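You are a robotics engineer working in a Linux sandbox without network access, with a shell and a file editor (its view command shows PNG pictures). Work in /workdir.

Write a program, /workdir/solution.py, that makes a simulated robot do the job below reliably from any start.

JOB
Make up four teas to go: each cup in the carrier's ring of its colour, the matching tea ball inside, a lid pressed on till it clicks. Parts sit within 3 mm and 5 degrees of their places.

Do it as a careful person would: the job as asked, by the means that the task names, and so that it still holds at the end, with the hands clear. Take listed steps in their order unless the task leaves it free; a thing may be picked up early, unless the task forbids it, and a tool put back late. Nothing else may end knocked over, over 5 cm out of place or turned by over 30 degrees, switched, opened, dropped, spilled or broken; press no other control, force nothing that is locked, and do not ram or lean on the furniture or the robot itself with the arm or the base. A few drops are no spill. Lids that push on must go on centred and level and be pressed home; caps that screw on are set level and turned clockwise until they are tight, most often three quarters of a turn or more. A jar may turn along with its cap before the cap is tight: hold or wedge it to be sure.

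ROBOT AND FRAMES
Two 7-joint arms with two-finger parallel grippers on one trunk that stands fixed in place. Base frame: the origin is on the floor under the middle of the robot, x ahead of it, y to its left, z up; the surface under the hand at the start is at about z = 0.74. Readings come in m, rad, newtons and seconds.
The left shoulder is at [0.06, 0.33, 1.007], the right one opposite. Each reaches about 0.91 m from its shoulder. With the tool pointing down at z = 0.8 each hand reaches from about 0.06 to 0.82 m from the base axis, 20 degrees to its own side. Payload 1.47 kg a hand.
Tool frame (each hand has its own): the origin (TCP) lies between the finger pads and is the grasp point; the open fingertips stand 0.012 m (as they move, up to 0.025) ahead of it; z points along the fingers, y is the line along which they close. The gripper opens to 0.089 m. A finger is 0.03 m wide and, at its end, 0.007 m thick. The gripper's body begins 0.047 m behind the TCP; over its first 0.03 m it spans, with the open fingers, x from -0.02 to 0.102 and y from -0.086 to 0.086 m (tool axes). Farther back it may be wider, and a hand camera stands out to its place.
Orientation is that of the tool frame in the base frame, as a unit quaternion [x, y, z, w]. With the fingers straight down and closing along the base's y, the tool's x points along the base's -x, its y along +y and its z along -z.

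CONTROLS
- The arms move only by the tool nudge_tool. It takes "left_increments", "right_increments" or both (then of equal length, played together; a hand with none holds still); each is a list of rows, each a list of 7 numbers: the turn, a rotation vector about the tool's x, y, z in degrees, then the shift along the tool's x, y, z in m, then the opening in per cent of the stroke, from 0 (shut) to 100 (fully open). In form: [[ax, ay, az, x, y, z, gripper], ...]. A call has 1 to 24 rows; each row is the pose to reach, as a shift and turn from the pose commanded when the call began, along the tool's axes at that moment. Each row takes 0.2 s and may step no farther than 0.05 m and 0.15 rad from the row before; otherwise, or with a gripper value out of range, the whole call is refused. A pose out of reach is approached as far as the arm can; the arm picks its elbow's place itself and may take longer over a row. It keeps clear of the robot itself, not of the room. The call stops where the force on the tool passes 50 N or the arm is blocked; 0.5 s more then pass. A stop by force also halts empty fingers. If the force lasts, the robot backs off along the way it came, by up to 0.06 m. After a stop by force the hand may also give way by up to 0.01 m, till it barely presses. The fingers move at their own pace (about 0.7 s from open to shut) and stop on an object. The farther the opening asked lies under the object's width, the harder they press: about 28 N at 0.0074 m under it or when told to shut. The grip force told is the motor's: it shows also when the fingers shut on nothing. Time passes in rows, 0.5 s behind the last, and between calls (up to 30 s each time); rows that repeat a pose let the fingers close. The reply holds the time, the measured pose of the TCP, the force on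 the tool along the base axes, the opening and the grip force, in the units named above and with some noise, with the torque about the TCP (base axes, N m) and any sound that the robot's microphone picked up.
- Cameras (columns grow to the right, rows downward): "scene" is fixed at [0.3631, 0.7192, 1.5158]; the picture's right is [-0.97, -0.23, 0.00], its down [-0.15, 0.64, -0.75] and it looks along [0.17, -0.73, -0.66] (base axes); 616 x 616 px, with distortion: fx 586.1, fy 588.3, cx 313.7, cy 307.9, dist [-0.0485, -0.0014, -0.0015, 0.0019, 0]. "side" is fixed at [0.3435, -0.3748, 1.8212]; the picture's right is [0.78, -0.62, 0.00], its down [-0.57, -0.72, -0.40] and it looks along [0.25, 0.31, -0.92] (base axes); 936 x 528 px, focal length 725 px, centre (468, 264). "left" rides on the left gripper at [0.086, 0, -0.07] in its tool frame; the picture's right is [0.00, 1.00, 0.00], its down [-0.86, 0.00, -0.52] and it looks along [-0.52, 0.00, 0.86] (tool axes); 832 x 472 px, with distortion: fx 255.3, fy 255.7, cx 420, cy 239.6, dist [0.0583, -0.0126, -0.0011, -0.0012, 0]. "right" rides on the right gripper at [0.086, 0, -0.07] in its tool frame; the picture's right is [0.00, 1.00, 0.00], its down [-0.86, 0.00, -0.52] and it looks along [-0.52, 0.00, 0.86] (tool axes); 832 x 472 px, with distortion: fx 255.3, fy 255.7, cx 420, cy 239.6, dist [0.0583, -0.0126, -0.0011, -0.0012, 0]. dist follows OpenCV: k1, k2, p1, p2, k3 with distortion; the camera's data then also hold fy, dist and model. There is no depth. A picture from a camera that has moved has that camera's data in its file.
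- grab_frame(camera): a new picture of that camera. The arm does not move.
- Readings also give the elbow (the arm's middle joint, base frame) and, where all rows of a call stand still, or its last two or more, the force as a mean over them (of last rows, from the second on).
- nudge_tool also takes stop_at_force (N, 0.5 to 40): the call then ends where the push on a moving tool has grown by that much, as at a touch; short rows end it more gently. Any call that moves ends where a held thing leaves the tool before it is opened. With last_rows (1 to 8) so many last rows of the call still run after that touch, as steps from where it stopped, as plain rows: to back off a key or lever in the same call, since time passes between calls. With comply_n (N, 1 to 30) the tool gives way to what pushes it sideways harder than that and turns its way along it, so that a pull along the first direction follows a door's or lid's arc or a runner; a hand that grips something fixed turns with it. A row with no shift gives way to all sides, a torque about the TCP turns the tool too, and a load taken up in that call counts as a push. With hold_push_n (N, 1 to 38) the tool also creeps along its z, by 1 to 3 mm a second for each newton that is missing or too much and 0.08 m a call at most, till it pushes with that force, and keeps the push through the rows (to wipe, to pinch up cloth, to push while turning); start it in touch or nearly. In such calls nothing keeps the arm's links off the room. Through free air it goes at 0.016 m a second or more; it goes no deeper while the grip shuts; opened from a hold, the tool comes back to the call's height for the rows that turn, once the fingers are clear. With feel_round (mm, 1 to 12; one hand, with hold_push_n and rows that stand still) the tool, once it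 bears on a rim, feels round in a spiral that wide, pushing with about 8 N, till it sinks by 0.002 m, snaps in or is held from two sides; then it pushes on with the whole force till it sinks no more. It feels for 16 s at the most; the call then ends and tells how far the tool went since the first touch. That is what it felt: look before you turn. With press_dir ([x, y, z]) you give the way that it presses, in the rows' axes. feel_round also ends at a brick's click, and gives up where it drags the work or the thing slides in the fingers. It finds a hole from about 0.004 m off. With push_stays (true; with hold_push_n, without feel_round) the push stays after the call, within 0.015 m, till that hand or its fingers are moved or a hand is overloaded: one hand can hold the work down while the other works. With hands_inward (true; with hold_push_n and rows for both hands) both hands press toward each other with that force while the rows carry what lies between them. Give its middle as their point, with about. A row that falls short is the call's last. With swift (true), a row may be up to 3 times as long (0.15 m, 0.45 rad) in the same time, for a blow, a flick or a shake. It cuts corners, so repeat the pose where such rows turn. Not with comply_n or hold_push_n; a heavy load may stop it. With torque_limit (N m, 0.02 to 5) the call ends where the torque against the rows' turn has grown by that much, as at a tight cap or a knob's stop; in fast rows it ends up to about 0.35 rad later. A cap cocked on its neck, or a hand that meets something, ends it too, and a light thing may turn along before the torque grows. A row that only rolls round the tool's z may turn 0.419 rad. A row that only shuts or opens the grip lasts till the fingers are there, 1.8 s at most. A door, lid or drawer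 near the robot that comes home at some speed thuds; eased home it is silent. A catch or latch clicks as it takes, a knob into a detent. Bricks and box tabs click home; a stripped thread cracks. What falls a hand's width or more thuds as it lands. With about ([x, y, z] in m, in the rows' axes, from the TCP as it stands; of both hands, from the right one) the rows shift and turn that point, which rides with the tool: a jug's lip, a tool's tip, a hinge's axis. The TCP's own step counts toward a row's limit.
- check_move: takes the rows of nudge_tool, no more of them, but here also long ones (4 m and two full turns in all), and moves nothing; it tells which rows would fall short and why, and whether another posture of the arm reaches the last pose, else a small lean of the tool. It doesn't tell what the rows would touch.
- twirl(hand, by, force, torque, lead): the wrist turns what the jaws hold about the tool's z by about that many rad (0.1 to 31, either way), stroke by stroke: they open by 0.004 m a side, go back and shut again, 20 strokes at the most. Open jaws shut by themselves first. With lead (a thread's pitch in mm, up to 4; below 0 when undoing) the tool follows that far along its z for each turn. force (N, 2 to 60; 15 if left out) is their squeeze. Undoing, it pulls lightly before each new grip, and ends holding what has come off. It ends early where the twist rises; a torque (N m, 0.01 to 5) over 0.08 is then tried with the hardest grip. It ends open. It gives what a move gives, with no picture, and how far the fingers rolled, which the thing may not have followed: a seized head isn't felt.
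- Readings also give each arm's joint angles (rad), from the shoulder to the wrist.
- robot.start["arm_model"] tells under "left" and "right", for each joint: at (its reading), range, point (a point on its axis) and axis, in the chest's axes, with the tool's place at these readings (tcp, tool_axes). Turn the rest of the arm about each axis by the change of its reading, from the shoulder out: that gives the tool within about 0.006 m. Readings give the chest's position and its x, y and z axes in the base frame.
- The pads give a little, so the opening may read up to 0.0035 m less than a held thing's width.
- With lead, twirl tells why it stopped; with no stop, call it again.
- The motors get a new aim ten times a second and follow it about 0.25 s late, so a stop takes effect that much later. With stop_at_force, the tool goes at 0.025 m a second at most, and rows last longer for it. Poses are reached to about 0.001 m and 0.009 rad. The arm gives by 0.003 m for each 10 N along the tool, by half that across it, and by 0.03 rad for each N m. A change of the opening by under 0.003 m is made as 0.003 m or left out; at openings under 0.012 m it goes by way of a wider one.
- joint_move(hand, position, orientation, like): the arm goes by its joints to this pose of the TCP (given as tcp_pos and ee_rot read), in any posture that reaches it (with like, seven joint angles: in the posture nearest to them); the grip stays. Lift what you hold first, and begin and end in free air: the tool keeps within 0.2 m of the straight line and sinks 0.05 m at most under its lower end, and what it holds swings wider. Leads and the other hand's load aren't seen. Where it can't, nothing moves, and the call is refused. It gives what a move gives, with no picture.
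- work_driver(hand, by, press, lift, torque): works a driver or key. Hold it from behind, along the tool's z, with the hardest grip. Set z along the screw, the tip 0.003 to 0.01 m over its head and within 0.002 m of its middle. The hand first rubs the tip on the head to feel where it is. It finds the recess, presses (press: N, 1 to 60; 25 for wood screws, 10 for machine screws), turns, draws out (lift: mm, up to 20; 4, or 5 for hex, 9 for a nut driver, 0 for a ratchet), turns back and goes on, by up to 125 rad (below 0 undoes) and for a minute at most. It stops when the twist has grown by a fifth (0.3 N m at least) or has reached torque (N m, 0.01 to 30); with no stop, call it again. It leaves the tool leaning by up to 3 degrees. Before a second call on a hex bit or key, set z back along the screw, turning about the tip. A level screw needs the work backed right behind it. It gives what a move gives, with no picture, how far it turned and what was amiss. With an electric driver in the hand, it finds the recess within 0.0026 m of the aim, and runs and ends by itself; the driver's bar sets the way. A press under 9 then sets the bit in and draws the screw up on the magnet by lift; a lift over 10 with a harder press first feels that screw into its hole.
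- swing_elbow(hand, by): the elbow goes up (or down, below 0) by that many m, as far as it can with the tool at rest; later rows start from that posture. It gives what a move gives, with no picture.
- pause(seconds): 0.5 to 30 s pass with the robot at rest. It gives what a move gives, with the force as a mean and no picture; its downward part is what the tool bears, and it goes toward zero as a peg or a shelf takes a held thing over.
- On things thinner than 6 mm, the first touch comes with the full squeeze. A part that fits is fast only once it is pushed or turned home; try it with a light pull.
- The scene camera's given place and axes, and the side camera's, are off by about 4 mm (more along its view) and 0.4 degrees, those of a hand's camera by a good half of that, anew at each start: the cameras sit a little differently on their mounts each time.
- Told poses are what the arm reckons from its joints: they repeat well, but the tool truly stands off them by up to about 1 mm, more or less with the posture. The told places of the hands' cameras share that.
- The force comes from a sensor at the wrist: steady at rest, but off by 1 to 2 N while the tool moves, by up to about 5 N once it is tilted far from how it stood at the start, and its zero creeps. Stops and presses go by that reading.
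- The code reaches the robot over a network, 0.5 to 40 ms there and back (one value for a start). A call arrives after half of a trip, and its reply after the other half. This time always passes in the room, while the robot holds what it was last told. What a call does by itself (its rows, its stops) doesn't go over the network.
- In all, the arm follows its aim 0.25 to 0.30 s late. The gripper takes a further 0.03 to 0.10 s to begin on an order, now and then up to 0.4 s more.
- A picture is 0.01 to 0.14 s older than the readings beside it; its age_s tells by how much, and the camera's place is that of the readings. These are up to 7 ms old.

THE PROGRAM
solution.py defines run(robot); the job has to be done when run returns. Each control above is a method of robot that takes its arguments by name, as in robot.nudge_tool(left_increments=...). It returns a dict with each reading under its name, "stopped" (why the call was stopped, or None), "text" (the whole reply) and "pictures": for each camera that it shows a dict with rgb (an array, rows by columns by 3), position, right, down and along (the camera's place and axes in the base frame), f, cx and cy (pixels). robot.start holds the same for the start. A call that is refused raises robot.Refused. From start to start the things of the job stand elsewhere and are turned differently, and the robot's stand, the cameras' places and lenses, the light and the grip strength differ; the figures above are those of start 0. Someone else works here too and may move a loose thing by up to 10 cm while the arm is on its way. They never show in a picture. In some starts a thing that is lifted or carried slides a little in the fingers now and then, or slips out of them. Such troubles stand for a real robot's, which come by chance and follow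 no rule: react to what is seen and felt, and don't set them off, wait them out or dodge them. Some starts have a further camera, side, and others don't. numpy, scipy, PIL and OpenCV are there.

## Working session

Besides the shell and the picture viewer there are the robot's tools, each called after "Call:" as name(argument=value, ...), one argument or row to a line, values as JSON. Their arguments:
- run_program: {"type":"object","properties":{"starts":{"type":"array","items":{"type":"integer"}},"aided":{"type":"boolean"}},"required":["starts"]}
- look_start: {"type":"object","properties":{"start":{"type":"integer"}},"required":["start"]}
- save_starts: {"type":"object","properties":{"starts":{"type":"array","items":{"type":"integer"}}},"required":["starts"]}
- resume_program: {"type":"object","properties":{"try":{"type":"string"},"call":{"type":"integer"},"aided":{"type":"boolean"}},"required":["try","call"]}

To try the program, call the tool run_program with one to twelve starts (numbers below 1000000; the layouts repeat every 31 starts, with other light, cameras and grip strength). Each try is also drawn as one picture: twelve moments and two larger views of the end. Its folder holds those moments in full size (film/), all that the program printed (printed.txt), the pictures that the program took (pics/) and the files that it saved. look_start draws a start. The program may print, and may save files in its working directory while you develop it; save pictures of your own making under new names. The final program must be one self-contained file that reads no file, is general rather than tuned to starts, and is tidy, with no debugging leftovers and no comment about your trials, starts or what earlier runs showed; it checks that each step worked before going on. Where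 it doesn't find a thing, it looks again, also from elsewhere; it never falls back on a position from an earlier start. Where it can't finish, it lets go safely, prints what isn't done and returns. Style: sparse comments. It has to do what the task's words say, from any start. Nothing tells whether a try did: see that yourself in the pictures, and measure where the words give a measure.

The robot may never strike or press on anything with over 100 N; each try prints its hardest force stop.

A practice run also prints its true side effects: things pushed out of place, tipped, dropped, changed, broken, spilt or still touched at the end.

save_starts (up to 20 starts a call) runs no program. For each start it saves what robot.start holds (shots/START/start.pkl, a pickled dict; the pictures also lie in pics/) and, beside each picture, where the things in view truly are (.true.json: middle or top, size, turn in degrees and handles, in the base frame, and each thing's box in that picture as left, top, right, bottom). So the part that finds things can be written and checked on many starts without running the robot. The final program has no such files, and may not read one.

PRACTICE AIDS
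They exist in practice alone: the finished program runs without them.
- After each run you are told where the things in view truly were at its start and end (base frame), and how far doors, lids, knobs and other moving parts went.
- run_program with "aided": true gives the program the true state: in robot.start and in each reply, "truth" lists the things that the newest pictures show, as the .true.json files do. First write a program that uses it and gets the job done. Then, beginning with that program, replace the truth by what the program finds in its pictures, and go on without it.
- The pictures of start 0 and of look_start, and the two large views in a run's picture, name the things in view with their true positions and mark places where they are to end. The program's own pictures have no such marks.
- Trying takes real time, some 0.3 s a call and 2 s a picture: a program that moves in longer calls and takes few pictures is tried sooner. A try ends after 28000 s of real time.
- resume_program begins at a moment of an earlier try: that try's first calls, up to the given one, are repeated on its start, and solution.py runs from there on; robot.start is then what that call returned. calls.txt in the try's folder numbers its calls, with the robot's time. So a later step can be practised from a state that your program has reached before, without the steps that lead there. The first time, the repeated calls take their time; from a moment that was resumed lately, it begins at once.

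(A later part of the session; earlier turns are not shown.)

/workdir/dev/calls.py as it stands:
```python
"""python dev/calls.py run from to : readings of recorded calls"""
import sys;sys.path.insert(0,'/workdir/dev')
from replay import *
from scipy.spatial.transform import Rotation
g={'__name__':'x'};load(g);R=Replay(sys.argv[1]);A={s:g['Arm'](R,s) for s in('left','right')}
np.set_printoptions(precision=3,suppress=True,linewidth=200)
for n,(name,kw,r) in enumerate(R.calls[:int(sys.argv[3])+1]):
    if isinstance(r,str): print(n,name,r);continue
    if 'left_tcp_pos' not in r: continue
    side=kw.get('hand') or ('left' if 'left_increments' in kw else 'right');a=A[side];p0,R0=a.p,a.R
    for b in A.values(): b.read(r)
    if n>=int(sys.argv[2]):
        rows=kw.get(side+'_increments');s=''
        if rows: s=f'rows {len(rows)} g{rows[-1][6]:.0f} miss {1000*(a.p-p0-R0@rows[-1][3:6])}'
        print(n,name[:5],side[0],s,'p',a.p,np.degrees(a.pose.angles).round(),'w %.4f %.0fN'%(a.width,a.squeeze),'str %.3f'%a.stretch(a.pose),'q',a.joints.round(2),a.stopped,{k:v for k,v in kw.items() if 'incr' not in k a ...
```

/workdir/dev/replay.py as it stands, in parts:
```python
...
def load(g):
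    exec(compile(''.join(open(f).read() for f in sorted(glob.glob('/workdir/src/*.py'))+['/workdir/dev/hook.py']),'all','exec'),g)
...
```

View /workdir/runs/023_start126/film.png

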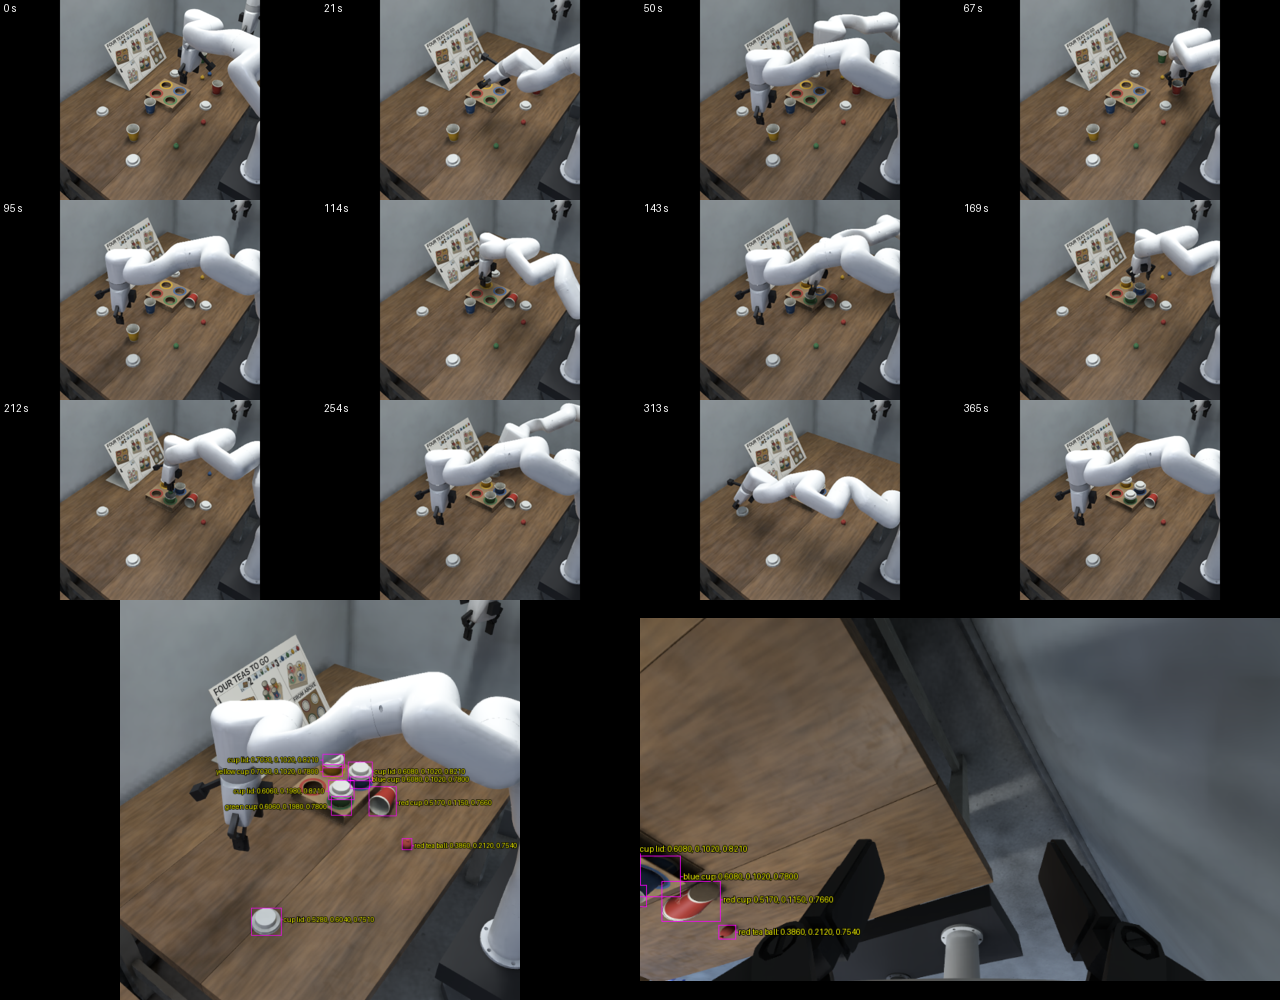

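```bash
cd /workdir && python - <<'E'
import glob,json,numpy as np,cv2
from PIL import Image
ims=[]
for r in ('023_start126','023_start128','023_start129','022_start108'):
    F=sorted(f for f in glob.glob(f'runs/{r}/pics/*.png') if '/000_' not in f)[:2]
    row=[]
    for f in F:
        d=json.load(open(f[:-4]+'.json'));im=np.array(Image.open(f).convert('RGB'))
        A=np.array([d['right'],d['down'],d['along']]);o=np.array(d['position']);K=np.array([[d['f'],0,d['cx']],[0,d['fy'],d['cy']],[0,0,1]])
        for y in (0.7,0.9,1.1,1.3,1.5):
            P=np.array([[x,np.sign(o[1])*y,0] for x in np.linspace(-.3,.9,30)]);c=(P-o)@A.T;c=c[c[:,2]>.35*np.hypot(c[:,0],c[:,1])/.7]
            if len(c)>1:
                p=cv2.projectPoints(c,np.zeros(3),np.zeros(3),K,np.array(d['dist']))[0].astype(np.int32);cv2.polylines(im,[p],False,(255,255,0),1);cv2.putText(im,str(y),p[len(p)//2,0].tolist(),0,.5,(255,0,0),1)
        row.append(cv2.resize(im,None,fx=.75,fy=.75))
    ims.append(np.hstack(row))
Image.fromarray(np.vstack(ims)).save('tmp/walls.png')
E
python dev/calls.py runs/023_start129 22 34 | cut -c1-260
```

```text
23 nudge r rows 12 g100 miss [ 0.658 -0.782  0.   ] p [ 0.607 -0.033  0.902] [276.   0.   0.] w 0.0888 0N str 0.565 q [-0.2   0.89  1.1   1.38 -0.79  1.35 -0.76] None 
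25 nudge r rows 15 g100 miss [-0.16   0.397 -0.851] p [ 0.271 -0.409  0.956] [189.  18.  -0.] w 0.0888 0N str 0.187 q [-2.72  1.63  2.46  2.92 -0.74  1.49  0.11] None 
27 nudge r rows 10 g100 miss [ 0.4 -0.3 -0. ] p [ 0.58 -0.57  0.99] [155.  -0.   0.] w 0.0888 0N str 0.548 q [-1.34  0.74  1.32  1.49 -0.71  1.46  0.43] None 
28 joint_move it found no way there; nothing moved
29 joint r  p [ 0.58 -0.57  0.99] [155.   0.   0.] w 0.0888 0N str 0.547 q [-0.43  0.34 -0.    1.54  0.    1.26  0.  ] None {'hand': 'right', 'position': [0.58, -0.57, 0.99], 'like': [-0.43245706473293355, 0.35, 0.0, 1.65, 0.0, 1.15, 0.0], 'orientation': [0.97
30 nudge l rows 16 g100 miss [ 1.605 -1.126 -0.147] p [0.277 0.026 0.957] [154.  18.   0.] w 0.0888 0N str 0.288 q [ 0.28 -0.66  0.7   2.62  0.38  0.79  0.24] None 
32 nudge l rows 16 g100 miss [ 1.6 -0.3 -0.5] p [0.582 0.57  0.99 ] [204.  -0.   0.] w 0.0888 0N str 0.549 q [-0.4   0.34 -0.04  1.53  0.01  1.27 -0.01] None 
33 nudge r rows 7 g100 miss [ 0.239  0.314 -0.75 ] p [ 0.746 -0.474  0.956] [155.  18.  -0.] w 0.0888 0N str 0.578 q [-0.2   0.59  0.02  1.35 -0.11  0.9   0.3 ] None 
```

View /workdir/tmp/walls.png

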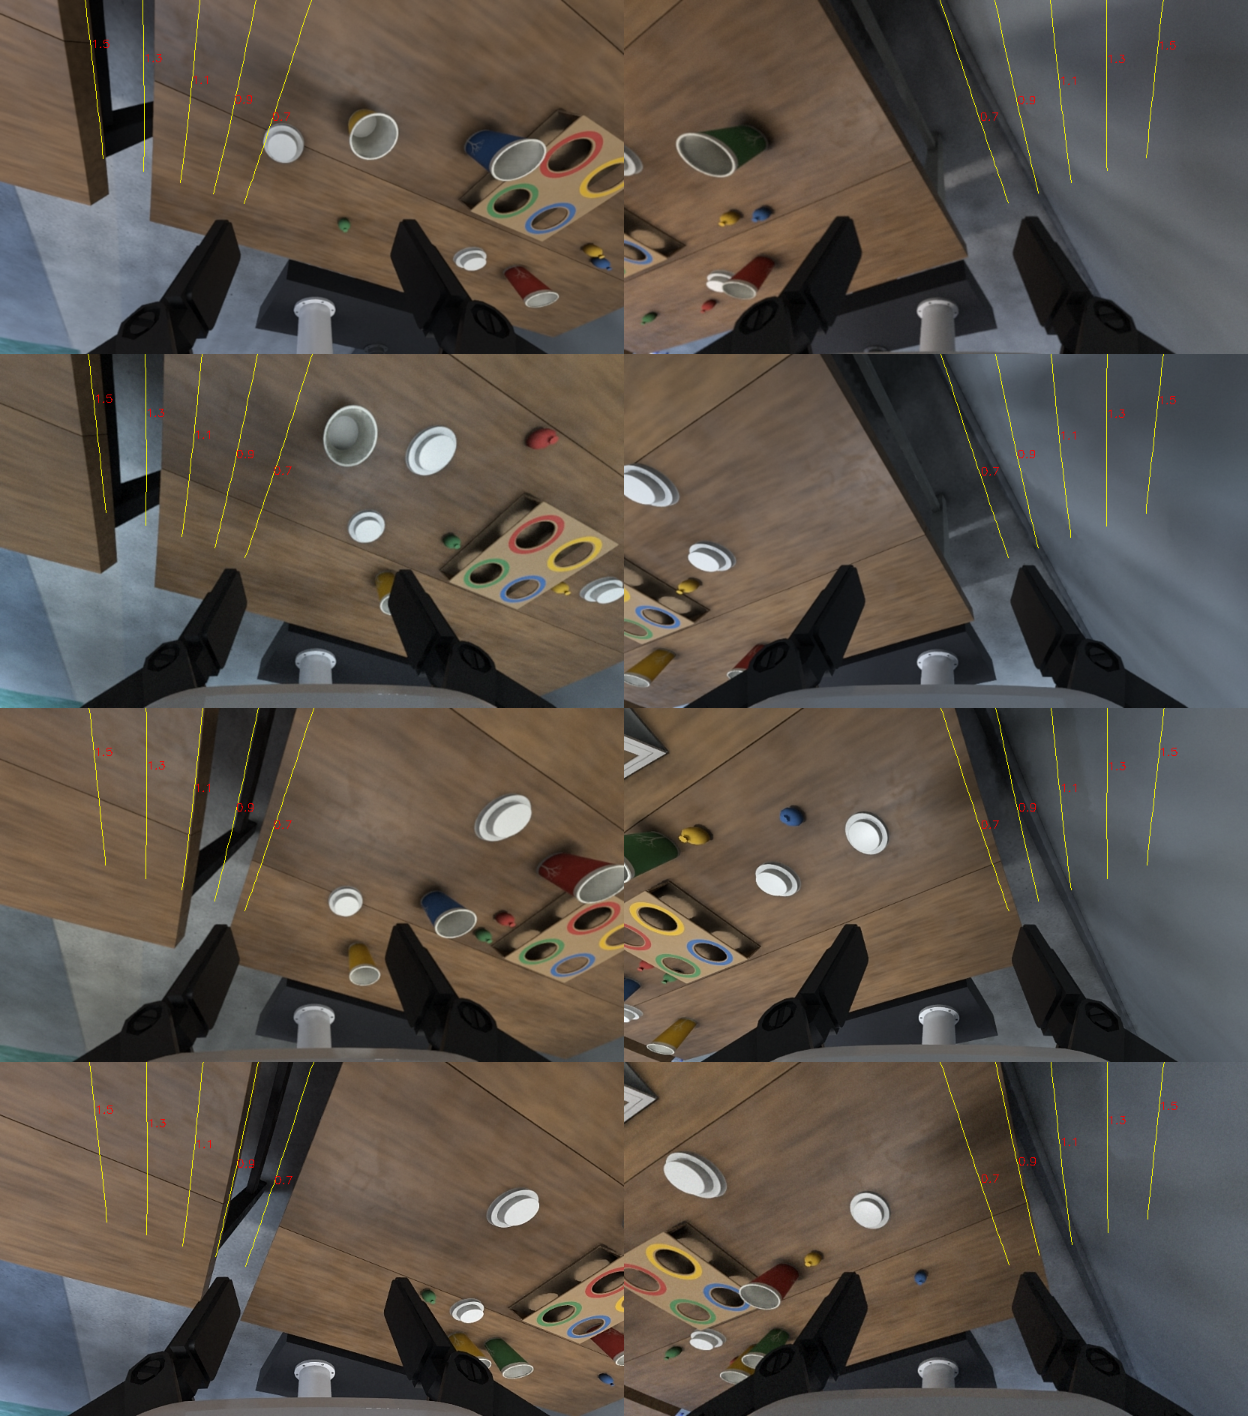

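```bash
cd /workdir; python dev/calls.py runs/023_start126 36 38 | cut -c1-260;  python dev/calls.py runs/023_start124 296 299 | cut -c1-260; grep -n "slipped" runs/021_start99/log.txt | head; grep -A5 "FETCH cup yellow" runs/023_start166/log.txt | cut -c1-150; python dev/calls.py runs/023_start166 123 140 | cut -c1-200; sed -n 1,3p runs/023_start126/calls.txt; sed -n 35,40p runs/023_start126/calls.txt | cut -c1-100;  sed -n 296,301p runs/023_start124/calls.txt | cut -c1-100; sed -n 261,266p runs/022_start109/calls.txt | cut -c1-100;  sed -n 280,285p runs/022_start109/calls.txt | cut -c1-100
```

```text
36 nudge l rows 3 g57 miss [0.1 0.1 1.4] p [ 0.45  -0.049  0.813] [136.   0.   0.] w 0.0551 8N str 0.471 q [ 0.3   0.5   0.52  1.91 -0.34  0.82  0.23] None 
37 nudge l rows 3 g57 miss [-0.8 -0.1 -1.7] p [ 0.449 -0.049  0.832] [136.   0.   0.] w 0.0547 8N str 0.473 q [ 0.29  0.47  0.54  1.91 -0.32  0.85  0.22] None 
38 nudge l rows 15 g57 miss [-82.315 -79.831  -0.694] p [0.622 0.118 0.861] [137.   0.  -0.] w 0.0509 0N str 0.534 q [ 0.02  0.58  0.42  1.6  -0.27  1.01 -0.22] stopped in row 10 (left hand): the held thing left the tool; the commanded pose is now the measured
297 nudge r rows 3 g44 miss [-0.1 -0.1  0.3] p [ 0.662 -0.394  0.774] [174.  -0.  -0.] w 0.0420 7N str 0.532 q [-0.    0.7  -0.12  1.63  0.1   0.83 -0.07] None 
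298 nudge r rows 3 g44 miss [ 0.3  0.8 -0. ] p [ 0.663 -0.393  0.794] [174.  -0.  -0.] w 0.0420 7N str 0.533 q [-0.    0.66 -0.12  1.62  0.1   0.87 -0.06] None 
299 nudge r rows 16 g44 miss [  36.239 -195.989   -0.598] p [ 0.643 -0.294  0.866] [179.  -0.  -0.] w 0.0388 0N str 0.520 q [ 0.13  0.48 -0.09  1.69  0.04  0.97  0.06] stopped in row 7 (right hand): the held thing left the tool; the commanded pose is now the m
19:TROUBLE the red cup slipped out call 35
46:TROUBLE the yellow cup slipped out call 115
52:TROUBLE the yellow cup slipped out call 132
103:TROUBLE the green ball slipped out call 283
119:TROUBLE the blue ball slipped out call 326
161:TROUBLE the lid slipped out call 444
FETCH cup yellow call 44 t=80
  plan yellow cup [0.744 0.233] left rim tilt 15>15 cost 0.91 spot None
    #47 approach l n=444 car
    #49 approach l n=444
    #53 bring_over l n=444 car held foot[-18.4 -1.1 71.0] lev[14.8 -0.7]
    #62 inspect l n=444 car cup off[-1.0 -1.1]
123 nudge r rows 3 g0 miss [-0.1  0.1 -0.1] p [ 0.497 -0.063  0.789] [212.  12.   0.] w 0.0081 27N str 0.387 q [ 0.25  0.34  0.28  2.27 -0.25  0.34  0.18] None 
124 nudge r rows 3 g0 miss [-0.5 -0.1 -0.3] p [ 0.497 -0.063  0.809] [212.  12.   0.] w 0.0081 28N str 0.387 q [ 0.22  0.29  0.31  2.27 -0.21  0.39  0.14] None 
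125 nudge r rows 14 g0 miss [ 0.538 -0.07  -0.601] p [ 0.748 -0.002  0.877] [212.  12.   0.] w 0.0081 28N str 0.644 q [ 0.36  1.13  0.24  0.63 -0.21  1.19 -0.06] None 
127 nudge r rows 2 g0 miss [-0.049 -1.063 -0.44 ] p [ 0.748 -0.002  0.872] [212.  12.   0.] w 0.0081 28N str 0.644 q [ 0.36  1.13  0.24  0.64 -0.21  1.18 -0.05] None 
128 nudge r rows 8 g0 miss [0.141 0.151 0.523] p [0.751 0.001 0.81 ] [211.  12.   0.] w 0.0081 28N str 0.640 q [ 0.35  1.18  0.23  0.72 -0.22  1.04 -0.04] None {'stop_at_force': 2.5}
129 nudge r rows 2 g0 miss [ 0.345  0.145 -0.777] p [0.751 0.001 0.807] [211.  12.   0.] w 0.0081 28N str 0.640 q [ 0.35  1.19  0.23  0.72 -0.22  1.04 -0.04] None 
130 nudge r rows 2 g0 miss [0.245 0.345 0.423] p [0.751 0.001 0.808] [211.  12.  -0.] w 0.0081 28N str 0.643 q [ 0.36  1.22  0.22  0.66 -0.22  1.08 -0.04] None 
131 nudge r rows 2 g0 miss [-0.754  0.244  0.323] p [0.75  0.001 0.799] [211.  12.   0.] w 0.0081 28N str 0.641 q [ 0.36  1.21  0.23  0.7  -0.22  1.04 -0.04] None {'stop_at_force': 2.5}
132 nudge r rows 3 g15 miss [0. 0. 0.] p [0.75  0.001 0.799] [211.  12.   0.] w 0.0129 0N str 0.641 q [ 0.36  1.21  0.23  0.7  -0.22  1.04 -0.04] None 
133 nudge r rows 5 g15 miss [ 0.463 -0.281 -0.4  ] p [ 0.748 -0.001  0.87 ] [211.  12.   0.] w 0.0129 0N str 0.644 q [ 0.36  1.13  0.23  0.64 -0.2   1.18 -0.05] None 
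134 nudge r rows 5 g100 miss [ 0.001 -0.938  0.149] p [ 0.702 -0.03   0.897] [212.  18.   0.] w 0.0888 0N str 0.568 q [ 0.19  0.69  0.32  1.4  -0.22  0.77 -0.  ] None 
136 nudge r rows 3 g100 miss [-0.523 -0.138 -0.151] p [ 0.701 -0.029  0.897] [212.  18.   0.] w 0.0888 0N str 0.569 q [ 0.2   0.69  0.32  1.4  -0.22  0.77 -0.  ] None 
138 nudge r rows 4 g15 miss [0.656 0.032 0.729] p [0.752 0.002 0.839] [221.  13.  -0.] w 0.0132 0N str 0.642 q [ 0.32  1.17  0.31  0.67 -0.25  1.1  -0.21] None 
139 nudge r rows 5 g15 miss [-0.144  0.032  4.029] p [0.752 0.002 0.802] [221.  13.  -0.] w 0.0132 0N str 0.640 q [ 0.32  1.2   0.3   0.72 -0.25  1.02 -0.21] stopped in row 5 (right hand): the force o
140 nudge r rows 5 g15 miss [-0.172 -0.27   1.   ] p [0.75  0.001 0.871] [221.  13.   0.] w 0.0132 0N str 0.644 q [ 0.33  1.14  0.3   0.63 -0.23  1.18 -0.22] None 
1 5.4 s nudge_tool
2 7.4 s nudge_tool
3 9.4 s joint_move
35 66.8 s grab_frame
36 68.2 s nudge_tool
37 69.4 s nudge_tool
38 72.0 s nudge_tool
39 73.4 s nudge_tool
40 74.8 s nudge_tool
296 435.3 s grab_frame
297 437.0 s nudge_tool
298 438.1 s nudge_tool
299 440.1 s nudge_tool
300 441.4 s nudge_tool
301 442.8 s nudge_tool
261 385.2 s grab_frame
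262 387.0 s nudge_tool
263 388.2 s nudge_tool
264 390.3 s nudge_tool
265 392.0 s nudge_tool
266 393.4 s nudge_tool
280 411.0 s grab_frame
281 413.6 s nudge_tool
282 414.8 s nudge_tool
283 417.6 s nudge_tool
284 418.9 s nudge_tool
285 420.3 s nudge_tool
```

```bash
cd /workdir && ls && wc -l src/*.py && cat build.sh && cat src/10_geometry.py src/20_arm.py
```

```text
__pycache__
build.sh
dev
pics
runs
shots
solution.py
src
src_v1
start0
tmp
  260 src/10_geometry.py
  161 src/20_arm.py
  214 src/30_view.py
  338 src/35_world.py
  257 src/40_plan.py
  407 src/50_job.py
 1637 total
#!/bin/bash
cd /workdir; cat src/*.py > solution.py
for f in "$@"; do cat dev/$f.py >> solution.py; done
python -m pyflakes solution.py 2>/dev/null | head; python -m py_compile solution.py && wc -l solution.py
"""Make up four teas to go: cups into the carrier, tea balls into the cups, lids pressed on."""
import itertools
from collections import Counter, namedtuple
from contextlib import contextmanager, suppress
from functools import lru_cache

import cv2
import numpy as np
from scipy.spatial.transform import Rotation

deg = np.radians
UP = np.array([0.0, 0.0, 1.0])
TABLE = 0.74

WOOD, WHITE, RED, GREEN, BLUE, YELLOW, DARK = range(7)
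COLOURS = {RED: "red", GREEN: "green", BLUE: "blue", YELLOW: "yellow"}

# Each part is a stack of convex bodies of revolution: (white?, [(radius, height), ...]).
SHAPES = {
    "cup": [(False, [(0.0225, 0.003), (0.0298, 0.067)]),
            (True, [(0.0305, 0.0682), (0.0312, 0.0702), (0.0305, 0.0724)])],
    "ball": [(False, [(0.008, 0.0), (0.011, 0.003), (0.013, 0.010), (0.0115, 0.0175), (0.005, 0.0235)]),
             (False, [(0.003, 0.024), (0.0045, 0.029)])],
    "lid": [(True, [(0.0344, 0.0), (0.0327, 0.009)]),
            (True, [(0.0245, 0.009), (0.0232, 0.0218)])],
}
CUP_BASE = (True, [(0.0221, 0.0), (0.0226, 0.004)])
KINDS = ("cup", "ball", "lid")
HEIGHT = {"cup": 0.072, "ball": 0.029, "lid": 0.022}
RADIUS = {"cup": 0.031, "ball": 0.013, "lid": 0.0345}
SOFT_WIDTH = {"cup": 0.0624, "lid": 0.0499}
SEAT_HEIGHT = {"cup": 0.0, "ball": 0.005, "lid": 0.066}

CARRIER_HALF, CARRIER_TOP, CARRIER_FLOOR = 0.094, TABLE + 0.0366, TABLE + 0.004
RING_PITCH, RING_INNER, RING_OUTER = 0.096, 0.0295, 0.0384
CARD_HALF, CARD_DEPTH, CARD_HEIGHT, CARD_LEAN = 0.21, 0.193, 0.265, deg(27)

STROKE = 0.0887
CAMERA = (0.086, 0.0, -0.07)
WRIST_BACK, WRIST_ASIDE = 0.247, 0.076
UPPER_ARM, FOREARM, FOREARM_KINK = 0.2977, 0.3512, deg(12.75)
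MAX_STRETCH, EASY_STRETCH = 0.6435, 0.62


class Trouble(Exception):
    """A step did not go as planned."""


def rotation(vector):
    return cv2.Rodrigues(np.asarray(vector, float))[0]


def turn_of(matrix):
    return Rotation.from_matrix(matrix).as_rotvec()


def unit(vector):
    return vector / np.linalg.norm(vector)


def heading(angle):
    return np.array([np.cos(angle), np.sin(angle), 0.0])


def apart(a, b):
    return float(np.hypot(a[0] - b[0], a[1] - b[1]))


def circle(centre, axis, radius, count):
    u = unit(np.cross(axis, [1.0, 0, 0] if abs(axis[0]) < 0.8 else [0, 1.0, 0]))
    angle = np.arange(count)[:, None] * (2 * np.pi / count)
    return centre + radius * (np.cos(angle) * u + np.sin(angle) * np.cross(axis, u))


class Pose:
    """Tool pose. A positive tilt leans the fingers to the camera's side; with no roll they close along a level line."""

    def __init__(self, p, yaw, tilt=0.0, roll=0.0):
        self.p, self.angles = np.array(p, float), np.array([yaw, tilt, roll], float)
        self.yaw, self.tilt, self.roll = self.angles
        (cy, ct, cr), (sy, st, sr) = np.cos(self.angles), np.sin(self.angles)
        self.R = (np.array([[-cy, -sy, 0], [-sy, cy, 0], [0, 0, -1]])
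                  @ np.array([[1, 0, 0], [0, cr, -sr], [0, sr, cr]]) @ np.array([[ct, 0, st], [0, 1, 0], [-st, 0, ct]]))

    def moved(self, shift):
        return Pose(self.p + shift, *self.angles)

    def at_height(self, z):
        return self.moved((z - self.p[2]) * UP)

    def to_world(self, points):
        return self.p + np.asarray(points) @ self.R.T

    def steps_to(self, other, stride, turn):
        shift, swing = other.p - self.p, other.angles - self.angles
        count = max(1, int(np.ceil(max(np.linalg.norm(shift) / stride, np.linalg.norm(swing) / turn))))
        return [Pose(self.p + s * shift, *(self.angles + s * swing)) for s in np.arange(1, count + 1) / count]


Body = namedtuple("Body", "owner label points")


class Thing:
    """A cup, ball or lid: the middle of its foot, its axis, and the ring that it has gone to."""

    def __init__(self, kind, colour, foot, axis=UP, seat=None):
        self.kind, self.colour, self.seat = kind, colour, seat
        self.foot, self.axis = np.array(foot, float), np.array(axis, float)
        self.doubt, self.misses, self.last_seen, self.moves, self.nudges = 1.0, 0, 0, 0, 0
        self.upset, self.failures = False, Counter()

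    def __str__(self):
        return "lid" if self.kind == "lid" else f"{COLOURS[self.colour]} {self.kind}"

    def placed(self, foot, axis=None):
        return Thing(self.kind, self.colour, foot, self.axis if axis is None else axis, self.seat)

    def shift(self, motion):
        self.foot, self.axis = motion.apply(self.foot), motion.R @ self.axis

    def at(self, height):
        return self.foot + height * self.axis

    @property
    def middle(self):
        return self.at(HEIGHT[self.kind] / 2)

    @property
    def upright(self):
        return self.axis[2] > np.cos(deg(10))

    def bodies(self, count=48):
        spokes = circle(np.zeros(3), self.axis, 1.0, count)
        shape = SHAPES[self.kind] + [CUP_BASE] * int(self.kind == "cup" and self.axis[2] < 0.5)
        return [Body(self, WHITE if white else self.colour, np.vstack([self.at(h) + r * spokes for r, h in profile]))
                for white, profile in shape]

    def outline(self):
        return np.vstack([body.points for body in self.bodies(12)])

    def distance(self, points):
        along = (points - self.foot) @ self.axis
        radial = np.sqrt(np.maximum(((points - self.foot) ** 2).sum(-1) - along ** 2, 0))
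        height = HEIGHT[self.kind]
        taper = {"cup": (0.023, 0.031), "ball": (0.013, 0.013), "lid": (0.037, 0.026)}[self.kind]
        return corner_distance(radial - np.interp(along, (0, height), taper),
                               np.abs(along - height / 2) - height / 2)


class Motion:
    """A small rigid motion: a shift, and a turn about a pivot."""

    def __init__(self, pivot, twist):
        self.pivot, self.twist, self.R = pivot, twist, rotation(twist[3:])

    def apply(self, points):
        return self.pivot + self.twist[:3] + (points - self.pivot) @ self.R.T


def corner_distance(*gaps):
    gaps = np.array(gaps)
    return np.linalg.norm(np.maximum(gaps, 0), axis=0) + np.minimum(gaps.max(0), 0)


class Fixture:
    """Something that stands flat on the table, with a frame of its own."""

    def __init__(self, x, y, yaw):
        self.origin, self.yaw, self.R = np.array([x, y, 0.0]), yaw, rotation(UP * yaw)

    def to_world(self, points):
        return self.origin + np.asarray(points) @ self.R.T

    def to_own(self, points):
        return (points - self.origin) @ self.R

    def shift(self, motion):
        Fixture.__init__(self, *motion.apply(self.origin)[:2], self.yaw + motion.twist[5])


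class Carrier(Fixture):
    def __init__(self, x, y, yaw, corners):
        super().__init__(x, y, yaw)
        self.corners = corners

    def ring(self, colour, z=CARRIER_TOP):
        return self.to_world([*(np.array(self.corners[colour]) * RING_PITCH / 2), z])

    def rings(self):
        return [Body(self, colour, circle(self.ring(colour), UP, RING_OUTER, 48)) for colour in COLOURS]

    def bodies(self):
        side = np.linspace(-CARRIER_HALF, CARRIER_HALF, 5)
        box = self.to_world(list(itertools.product(side, side, (TABLE, CARRIER_TOP - 0.0005))))
        return [Body(self, WOOD, box)] + self.rings()

    def distance(self, points):
        x, y, z = self.to_own(points).T
        return corner_distance(np.abs(x) - CARRIER_HALF, np.abs(y) - CARRIER_HALF, z - CARRIER_TOP)


class Card(Fixture):
    """The instruction card; its frame lies in the middle of its front edge, x pointing into it."""

    def sheet(self, across, height):
        across, height = np.broadcast_arrays(across, height)
        return self.to_world(np.stack([height * np.tan(CARD_LEAN), across, TABLE + height], -1))

    def bodies(self):
        across, height = np.meshgrid(np.linspace(-CARD_HALF, CARD_HALF, 29), np.linspace(0, CARD_HEIGHT, 19))
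        base = self.to_world([(x, y, TABLE) for x in np.linspace(0, CARD_DEPTH, 9) for y in across[0, ::4]])
        return [Body(self, WHITE, self.sheet(across.ravel(), height.ravel())), Body(self, WHITE, base)]

    def distance(self, points):
        x, y, z = self.to_own(points).T
        front = (z - TABLE) * np.sin(CARD_LEAN) - x * np.cos(CARD_LEAN)
        return corner_distance(np.maximum(front, np.maximum(x - CARD_DEPTH, z - TABLE - CARD_HEIGHT)),
                               np.abs(y) - CARD_HALF)


def fingertip(width):
    """How far the fingertips stand ahead of the TCP: they swing on 55 mm links."""
    return float(np.sqrt(0.055 ** 2 - (0.0355 - (STROKE - width) / 2) ** 2) - 0.030)


def hand_slabs(width):
    """The hand as slabs between two rectangles (x from, x to, y from, y to, z) in the tool frame."""
    tip, pad = fingertip(width), width / 2
    elbow = (np.interp(width, (0.008, 0.027, STROKE), (0.055, 0.063, 0.086)),
             np.interp(width, (0.008, 0.027, STROKE), (-0.043, -0.047, -0.07)))
    finger = [((-0.0155, 0.0155, pad, pad + 0.007, tip), (-0.0155, 0.0155, pad, pad + 0.007, tip - 0.01)),
              ((-0.0155, 0.0155, pad, pad + 0.013, tip - 0.01), (-0.0155, 0.0155, pad, pad + 0.013, tip - 0.042)),
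              ((-0.015, 0.015, pad + 0.002, pad + 0.014, tip - 0.042), (-0.015, 0.015, pad * 0.6, *elbow))]
    mirrored = [tuple((x0, x1, -y1, -y0, z) for x0, x1, y0, y1, z in slab) for slab in finger]
    return finger + mirrored + [
        ((-0.021, 0.035, -0.052, 0.052, -0.048), (-0.038, 0.038, -0.052, 0.052, -0.15)),
        ((-0.057, -0.03, -0.019, 0.019, -0.077), (-0.057, -0.03, -0.019, 0.019, -0.13)),
        ((0.07, 0.11, -0.02, 0.02, -0.06), (0.08, 0.112, -0.02, 0.02, -0.1)),
        ((0.08, 0.1, -0.01, 0.01, -0.1), (0.035, 0.055, -0.01, 0.01, -0.16)),
        ((-0.046, 0.046, -0.046, 0.046, -0.15), (-0.05, 0.05, -0.05, 0.05, -0.3))]


@lru_cache(maxsize=128)
def slab_points(width):
    """Points all over each slab of the hand."""
    slabs = []
    for near, far in np.array(hand_slabs(width)):
        gap = 0.011 if near[4] > -0.04 else 0.02 if near[4] > -0.14 else 0.035
        points = []
        for s in np.linspace(0, 1, int(np.linalg.norm(far - near) / gap) + 2):
            x0, x1, y0, y1, z = near + s * (far - near)
            xs, ys = np.linspace(x0, x1, int((x1 - x0) / gap) + 2), np.linspace(y0, y1, int((y1 - y0) / gap) + 2)
            points += [(x, y, z) for x in xs for y in ys if s == 0 or x in (x0, x1) or y in (y0, y1)]
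        slabs.append(np.array(points))
    return slabs


@lru_cache(maxsize=128)
def hand_points(width):
    return np.vstack(slab_points(width))

class Arm:
    """One arm: its readings, its reach and its moves."""

    def __init__(self, robot, side):
        self.robot, self.side = robot, side
        self.sign = 1 if side == "left" else -1
        start = robot.start
        self.shoulder = (np.array(start["chest position"])
                         + np.array(start["arm_model"][side]["point"][1]) @ np.array(start["chest axes"]))
        self.opening = min(STROKE, start[f"{side}_gripper_width"])
        self.mount = np.zeros(6)
        self.held = None
        self.heard = []
        self.read(start)

    def read(self, reply):
        side = self.side
        self.R = Rotation.from_quat(reply[f"{side}_ee_rot"]).as_matrix()
        self.p = np.array(reply[f"{side}_tcp_pos"])
        self.width, self.squeeze = reply[f"{side}_gripper_width"], reply[f"{side}_gripper_force"]
        self.force = np.array(reply[f"{side}_contact_force"])
        self.elbow = np.array(reply[f"{side}_elbow"])
        self.joints = np.array(reply[f"{side}_joint angles"])
        self.stopped = reply["stopped"]
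        if reply.get("heard"):
            self.heard.append(str(reply["heard"]))
        # The yaw is counted through as the wrist has wound it, not modulo a full turn.
        wound = self.outward(self.p) + self.sign * (self.joints[6] + self.joints[4] * np.cos(self.joints[5]))
        yaw = np.arctan2(-self.R[0, 1], self.R[1, 1])
        yaw += 2 * np.pi * np.round((wound - yaw) / (2 * np.pi))
        self.pose = Pose(self.p, yaw, np.arctan2(self.R[2, 0], -self.R[2, 2]), -np.arcsin(self.R[2, 1]))

    def command(self, control, **arguments):
        try:
            self.read(getattr(self.robot, control)(**arguments))
        except self.robot.Refused as refusal:
            raise Trouble(f"{control} was refused: {refusal}") from refusal

    def nudge(self, rows, **options):
        percent = min(100.0, 100 * self.opening / STROKE)
        self.command("nudge_tool", **{f"{self.side}_increments": [[*row, percent] for row in rows]}, **options)

    def outward(self, point):
        """The yaw that puts the camera on the far side of the hand: the middle of the wrist's range."""
        return np.pi + np.arctan2(point[1] - self.shoulder[1], point[0] - self.shoulder[0])

    def wrist(self, pose):
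        axis = pose.R[:, 2]
        centre = pose.p - WRIST_BACK * axis
        back = self.shoulder - centre
        return centre + WRIST_ASIDE * unit(back - (back @ axis) * axis)

    def stretch(self, pose):
        return float(np.linalg.norm(self.wrist(pose) - self.shoulder))

    def strain(self, pose):
        """How near the wrist is to flipping over: it must not bend sideways while it is straight or bent back."""
        line = self.wrist(pose) - self.shoulder
        length, out = np.linalg.norm(line), unit(line * [1, 1, 0])
        spread = np.arccos(min(1.0, (FOREARM ** 2 + length ** 2 - UPPER_ARM ** 2) / (2 * FOREARM * length)))
        pitch = np.arcsin(line[2] / length) - spread - FOREARM_KINK
        bend = pose.R[:, 2] @ (np.sin(pitch) * out - np.cos(pitch) * UP)
        sideways = abs(pose.R[:, 2] @ np.cross(UP, out))
        return max(0.0, sideways - 0.12 - 1.2 * max(0.0, bend)) + 0.5 * max(0.0, -bend - 0.4)

    def within_reach(self, pose):
        """The pose, drawn toward the shoulder as far as need be."""
        for _ in range(4):
            excess = self.stretch(pose) - MAX_STRETCH
            if excess <= 0:
                break
            pose = pose.moved((excess + 0.0002) * heading(self.outward(pose.p)))
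        return pose

    def follow(self, poses, **options):
        """Runs through closely spaced poses; returns why it stopped early, or None."""
        poses = list(poses)
        while poses:
            batch, poses = poses[:24], poses[24:]
            self.nudge([np.r_[np.degrees(turn_of(self.R.T @ pose.R)), (pose.p - self.p) @ self.R].tolist()
                        for pose in batch], **options)
            if self.stopped:
                return self.stopped
            if poses and (np.linalg.norm(batch[-1].p - self.p) > 0.008
                          or np.linalg.norm(turn_of(self.R.T @ batch[-1].R)) > 0.02):
                poses = self.pose.steps_to(batch[-1], 0.03, 0.1) + poses
                if np.linalg.norm(batch[-1].p - self.p) > 0.03:
                    return "the arm fell short"
        return None

    def move(self, *waypoints, stride=0.04, rest=0, **options):
        poses, last = [], self.pose
        for waypoint in waypoints:
            poses += last.steps_to(waypoint, stride, 0.125)
            last = waypoint
        return self.follow([self.within_reach(pose) for pose in poses[:-1]] + poses[-1:] * (1 + rest), **options)

    def off(self, pose):
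        return max(np.linalg.norm(pose.p - self.p), 0.15 * np.linalg.norm(turn_of(self.R.T @ pose.R)))

    def settle(self, pose, within=0.0012):
        for _ in range(2):
            if self.off(pose) < within:
                return
            self.move(pose, stride=0.02, rest=1)
        if self.off(pose) > 0.004:
            raise Trouble(f"the {self.side} arm does not get to its pose")

    def stand(self, rows, **options):
        self.nudge([[0.0] * 6] * rows, **options)

    def grip(self, opening):
        self.opening = opening
        self.stand(3)

    def raise_elbow(self):
        """Brings the elbow back up once it has drifted to a side."""
        line = unit(self.wrist(self.pose) - self.shoulder)
        out = self.elbow - self.shoulder
        if abs(unit(out - (out @ line) * line) @ unit(np.cross(UP, line))) > np.sin(deg(38)):
            with suppress(Trouble):
                self.command("swing_elbow", hand=self.side, by=0.2)

    def twisted(self, limit):
        return np.abs(self.joints[[0, 2, 4]]).max() > limit or self.joints[5] < deg(-55)

    def reposture(self, pose):
        """Goes by the joints to a pose in free air, with the elbow up and the wrist unwound."""
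        joints = [float(self.sign * (np.pi - self.outward(pose.p))), 0.35, 0.0, 1.65, 0.0, 1.15, 0.0]
        self.command("joint_move", hand=self.side, position=pose.p.tolist(), like=joints,
                     orientation=Rotation.from_matrix(pose.R).as_quat().tolist())

    @property
    def gripping(self):
        return self.width > self.opening + 0.0012 and self.squeeze > 2

    def hand_bodies(self):
        return [Body(self, DARK, self.p + points @ self.R.T) for points in slab_points(round(self.width, 3))]

    def link_bodies(self):
        joints = [self.shoulder, self.elbow, self.wrist(self.pose)]
        return [Body(self, DARK, np.vstack([circle(a + s * (b - a), unit(b - a), 0.07, 8) for s in np.linspace(-0.2, 1.2, 8)]))
                for a, b in zip(joints, joints[1:])]

    def carried(self):
        return held_at(self.held, self.pose)


# A held thing in the tool's frame; `lean` is the tilt and roll at which the tool sets it down.
Hold = namedtuple("Hold", "thing grasp foot axis lean")


def hold_of(thing, pose, grasp):
    x, y, z = axis = thing.axis @ pose.R
    lean = (np.arctan2(x, -z), -np.arcsin(y)) if grasp.style in ("rim", "boss") else (grasp.tilt, 0.0)
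    return Hold(thing, grasp, (thing.foot - pose.p) @ pose.R, axis, lean)


def held_at(hold, pose):
    return hold.thing.placed(pose.to_world(hold.foot), pose.R @ hold.axis)
```

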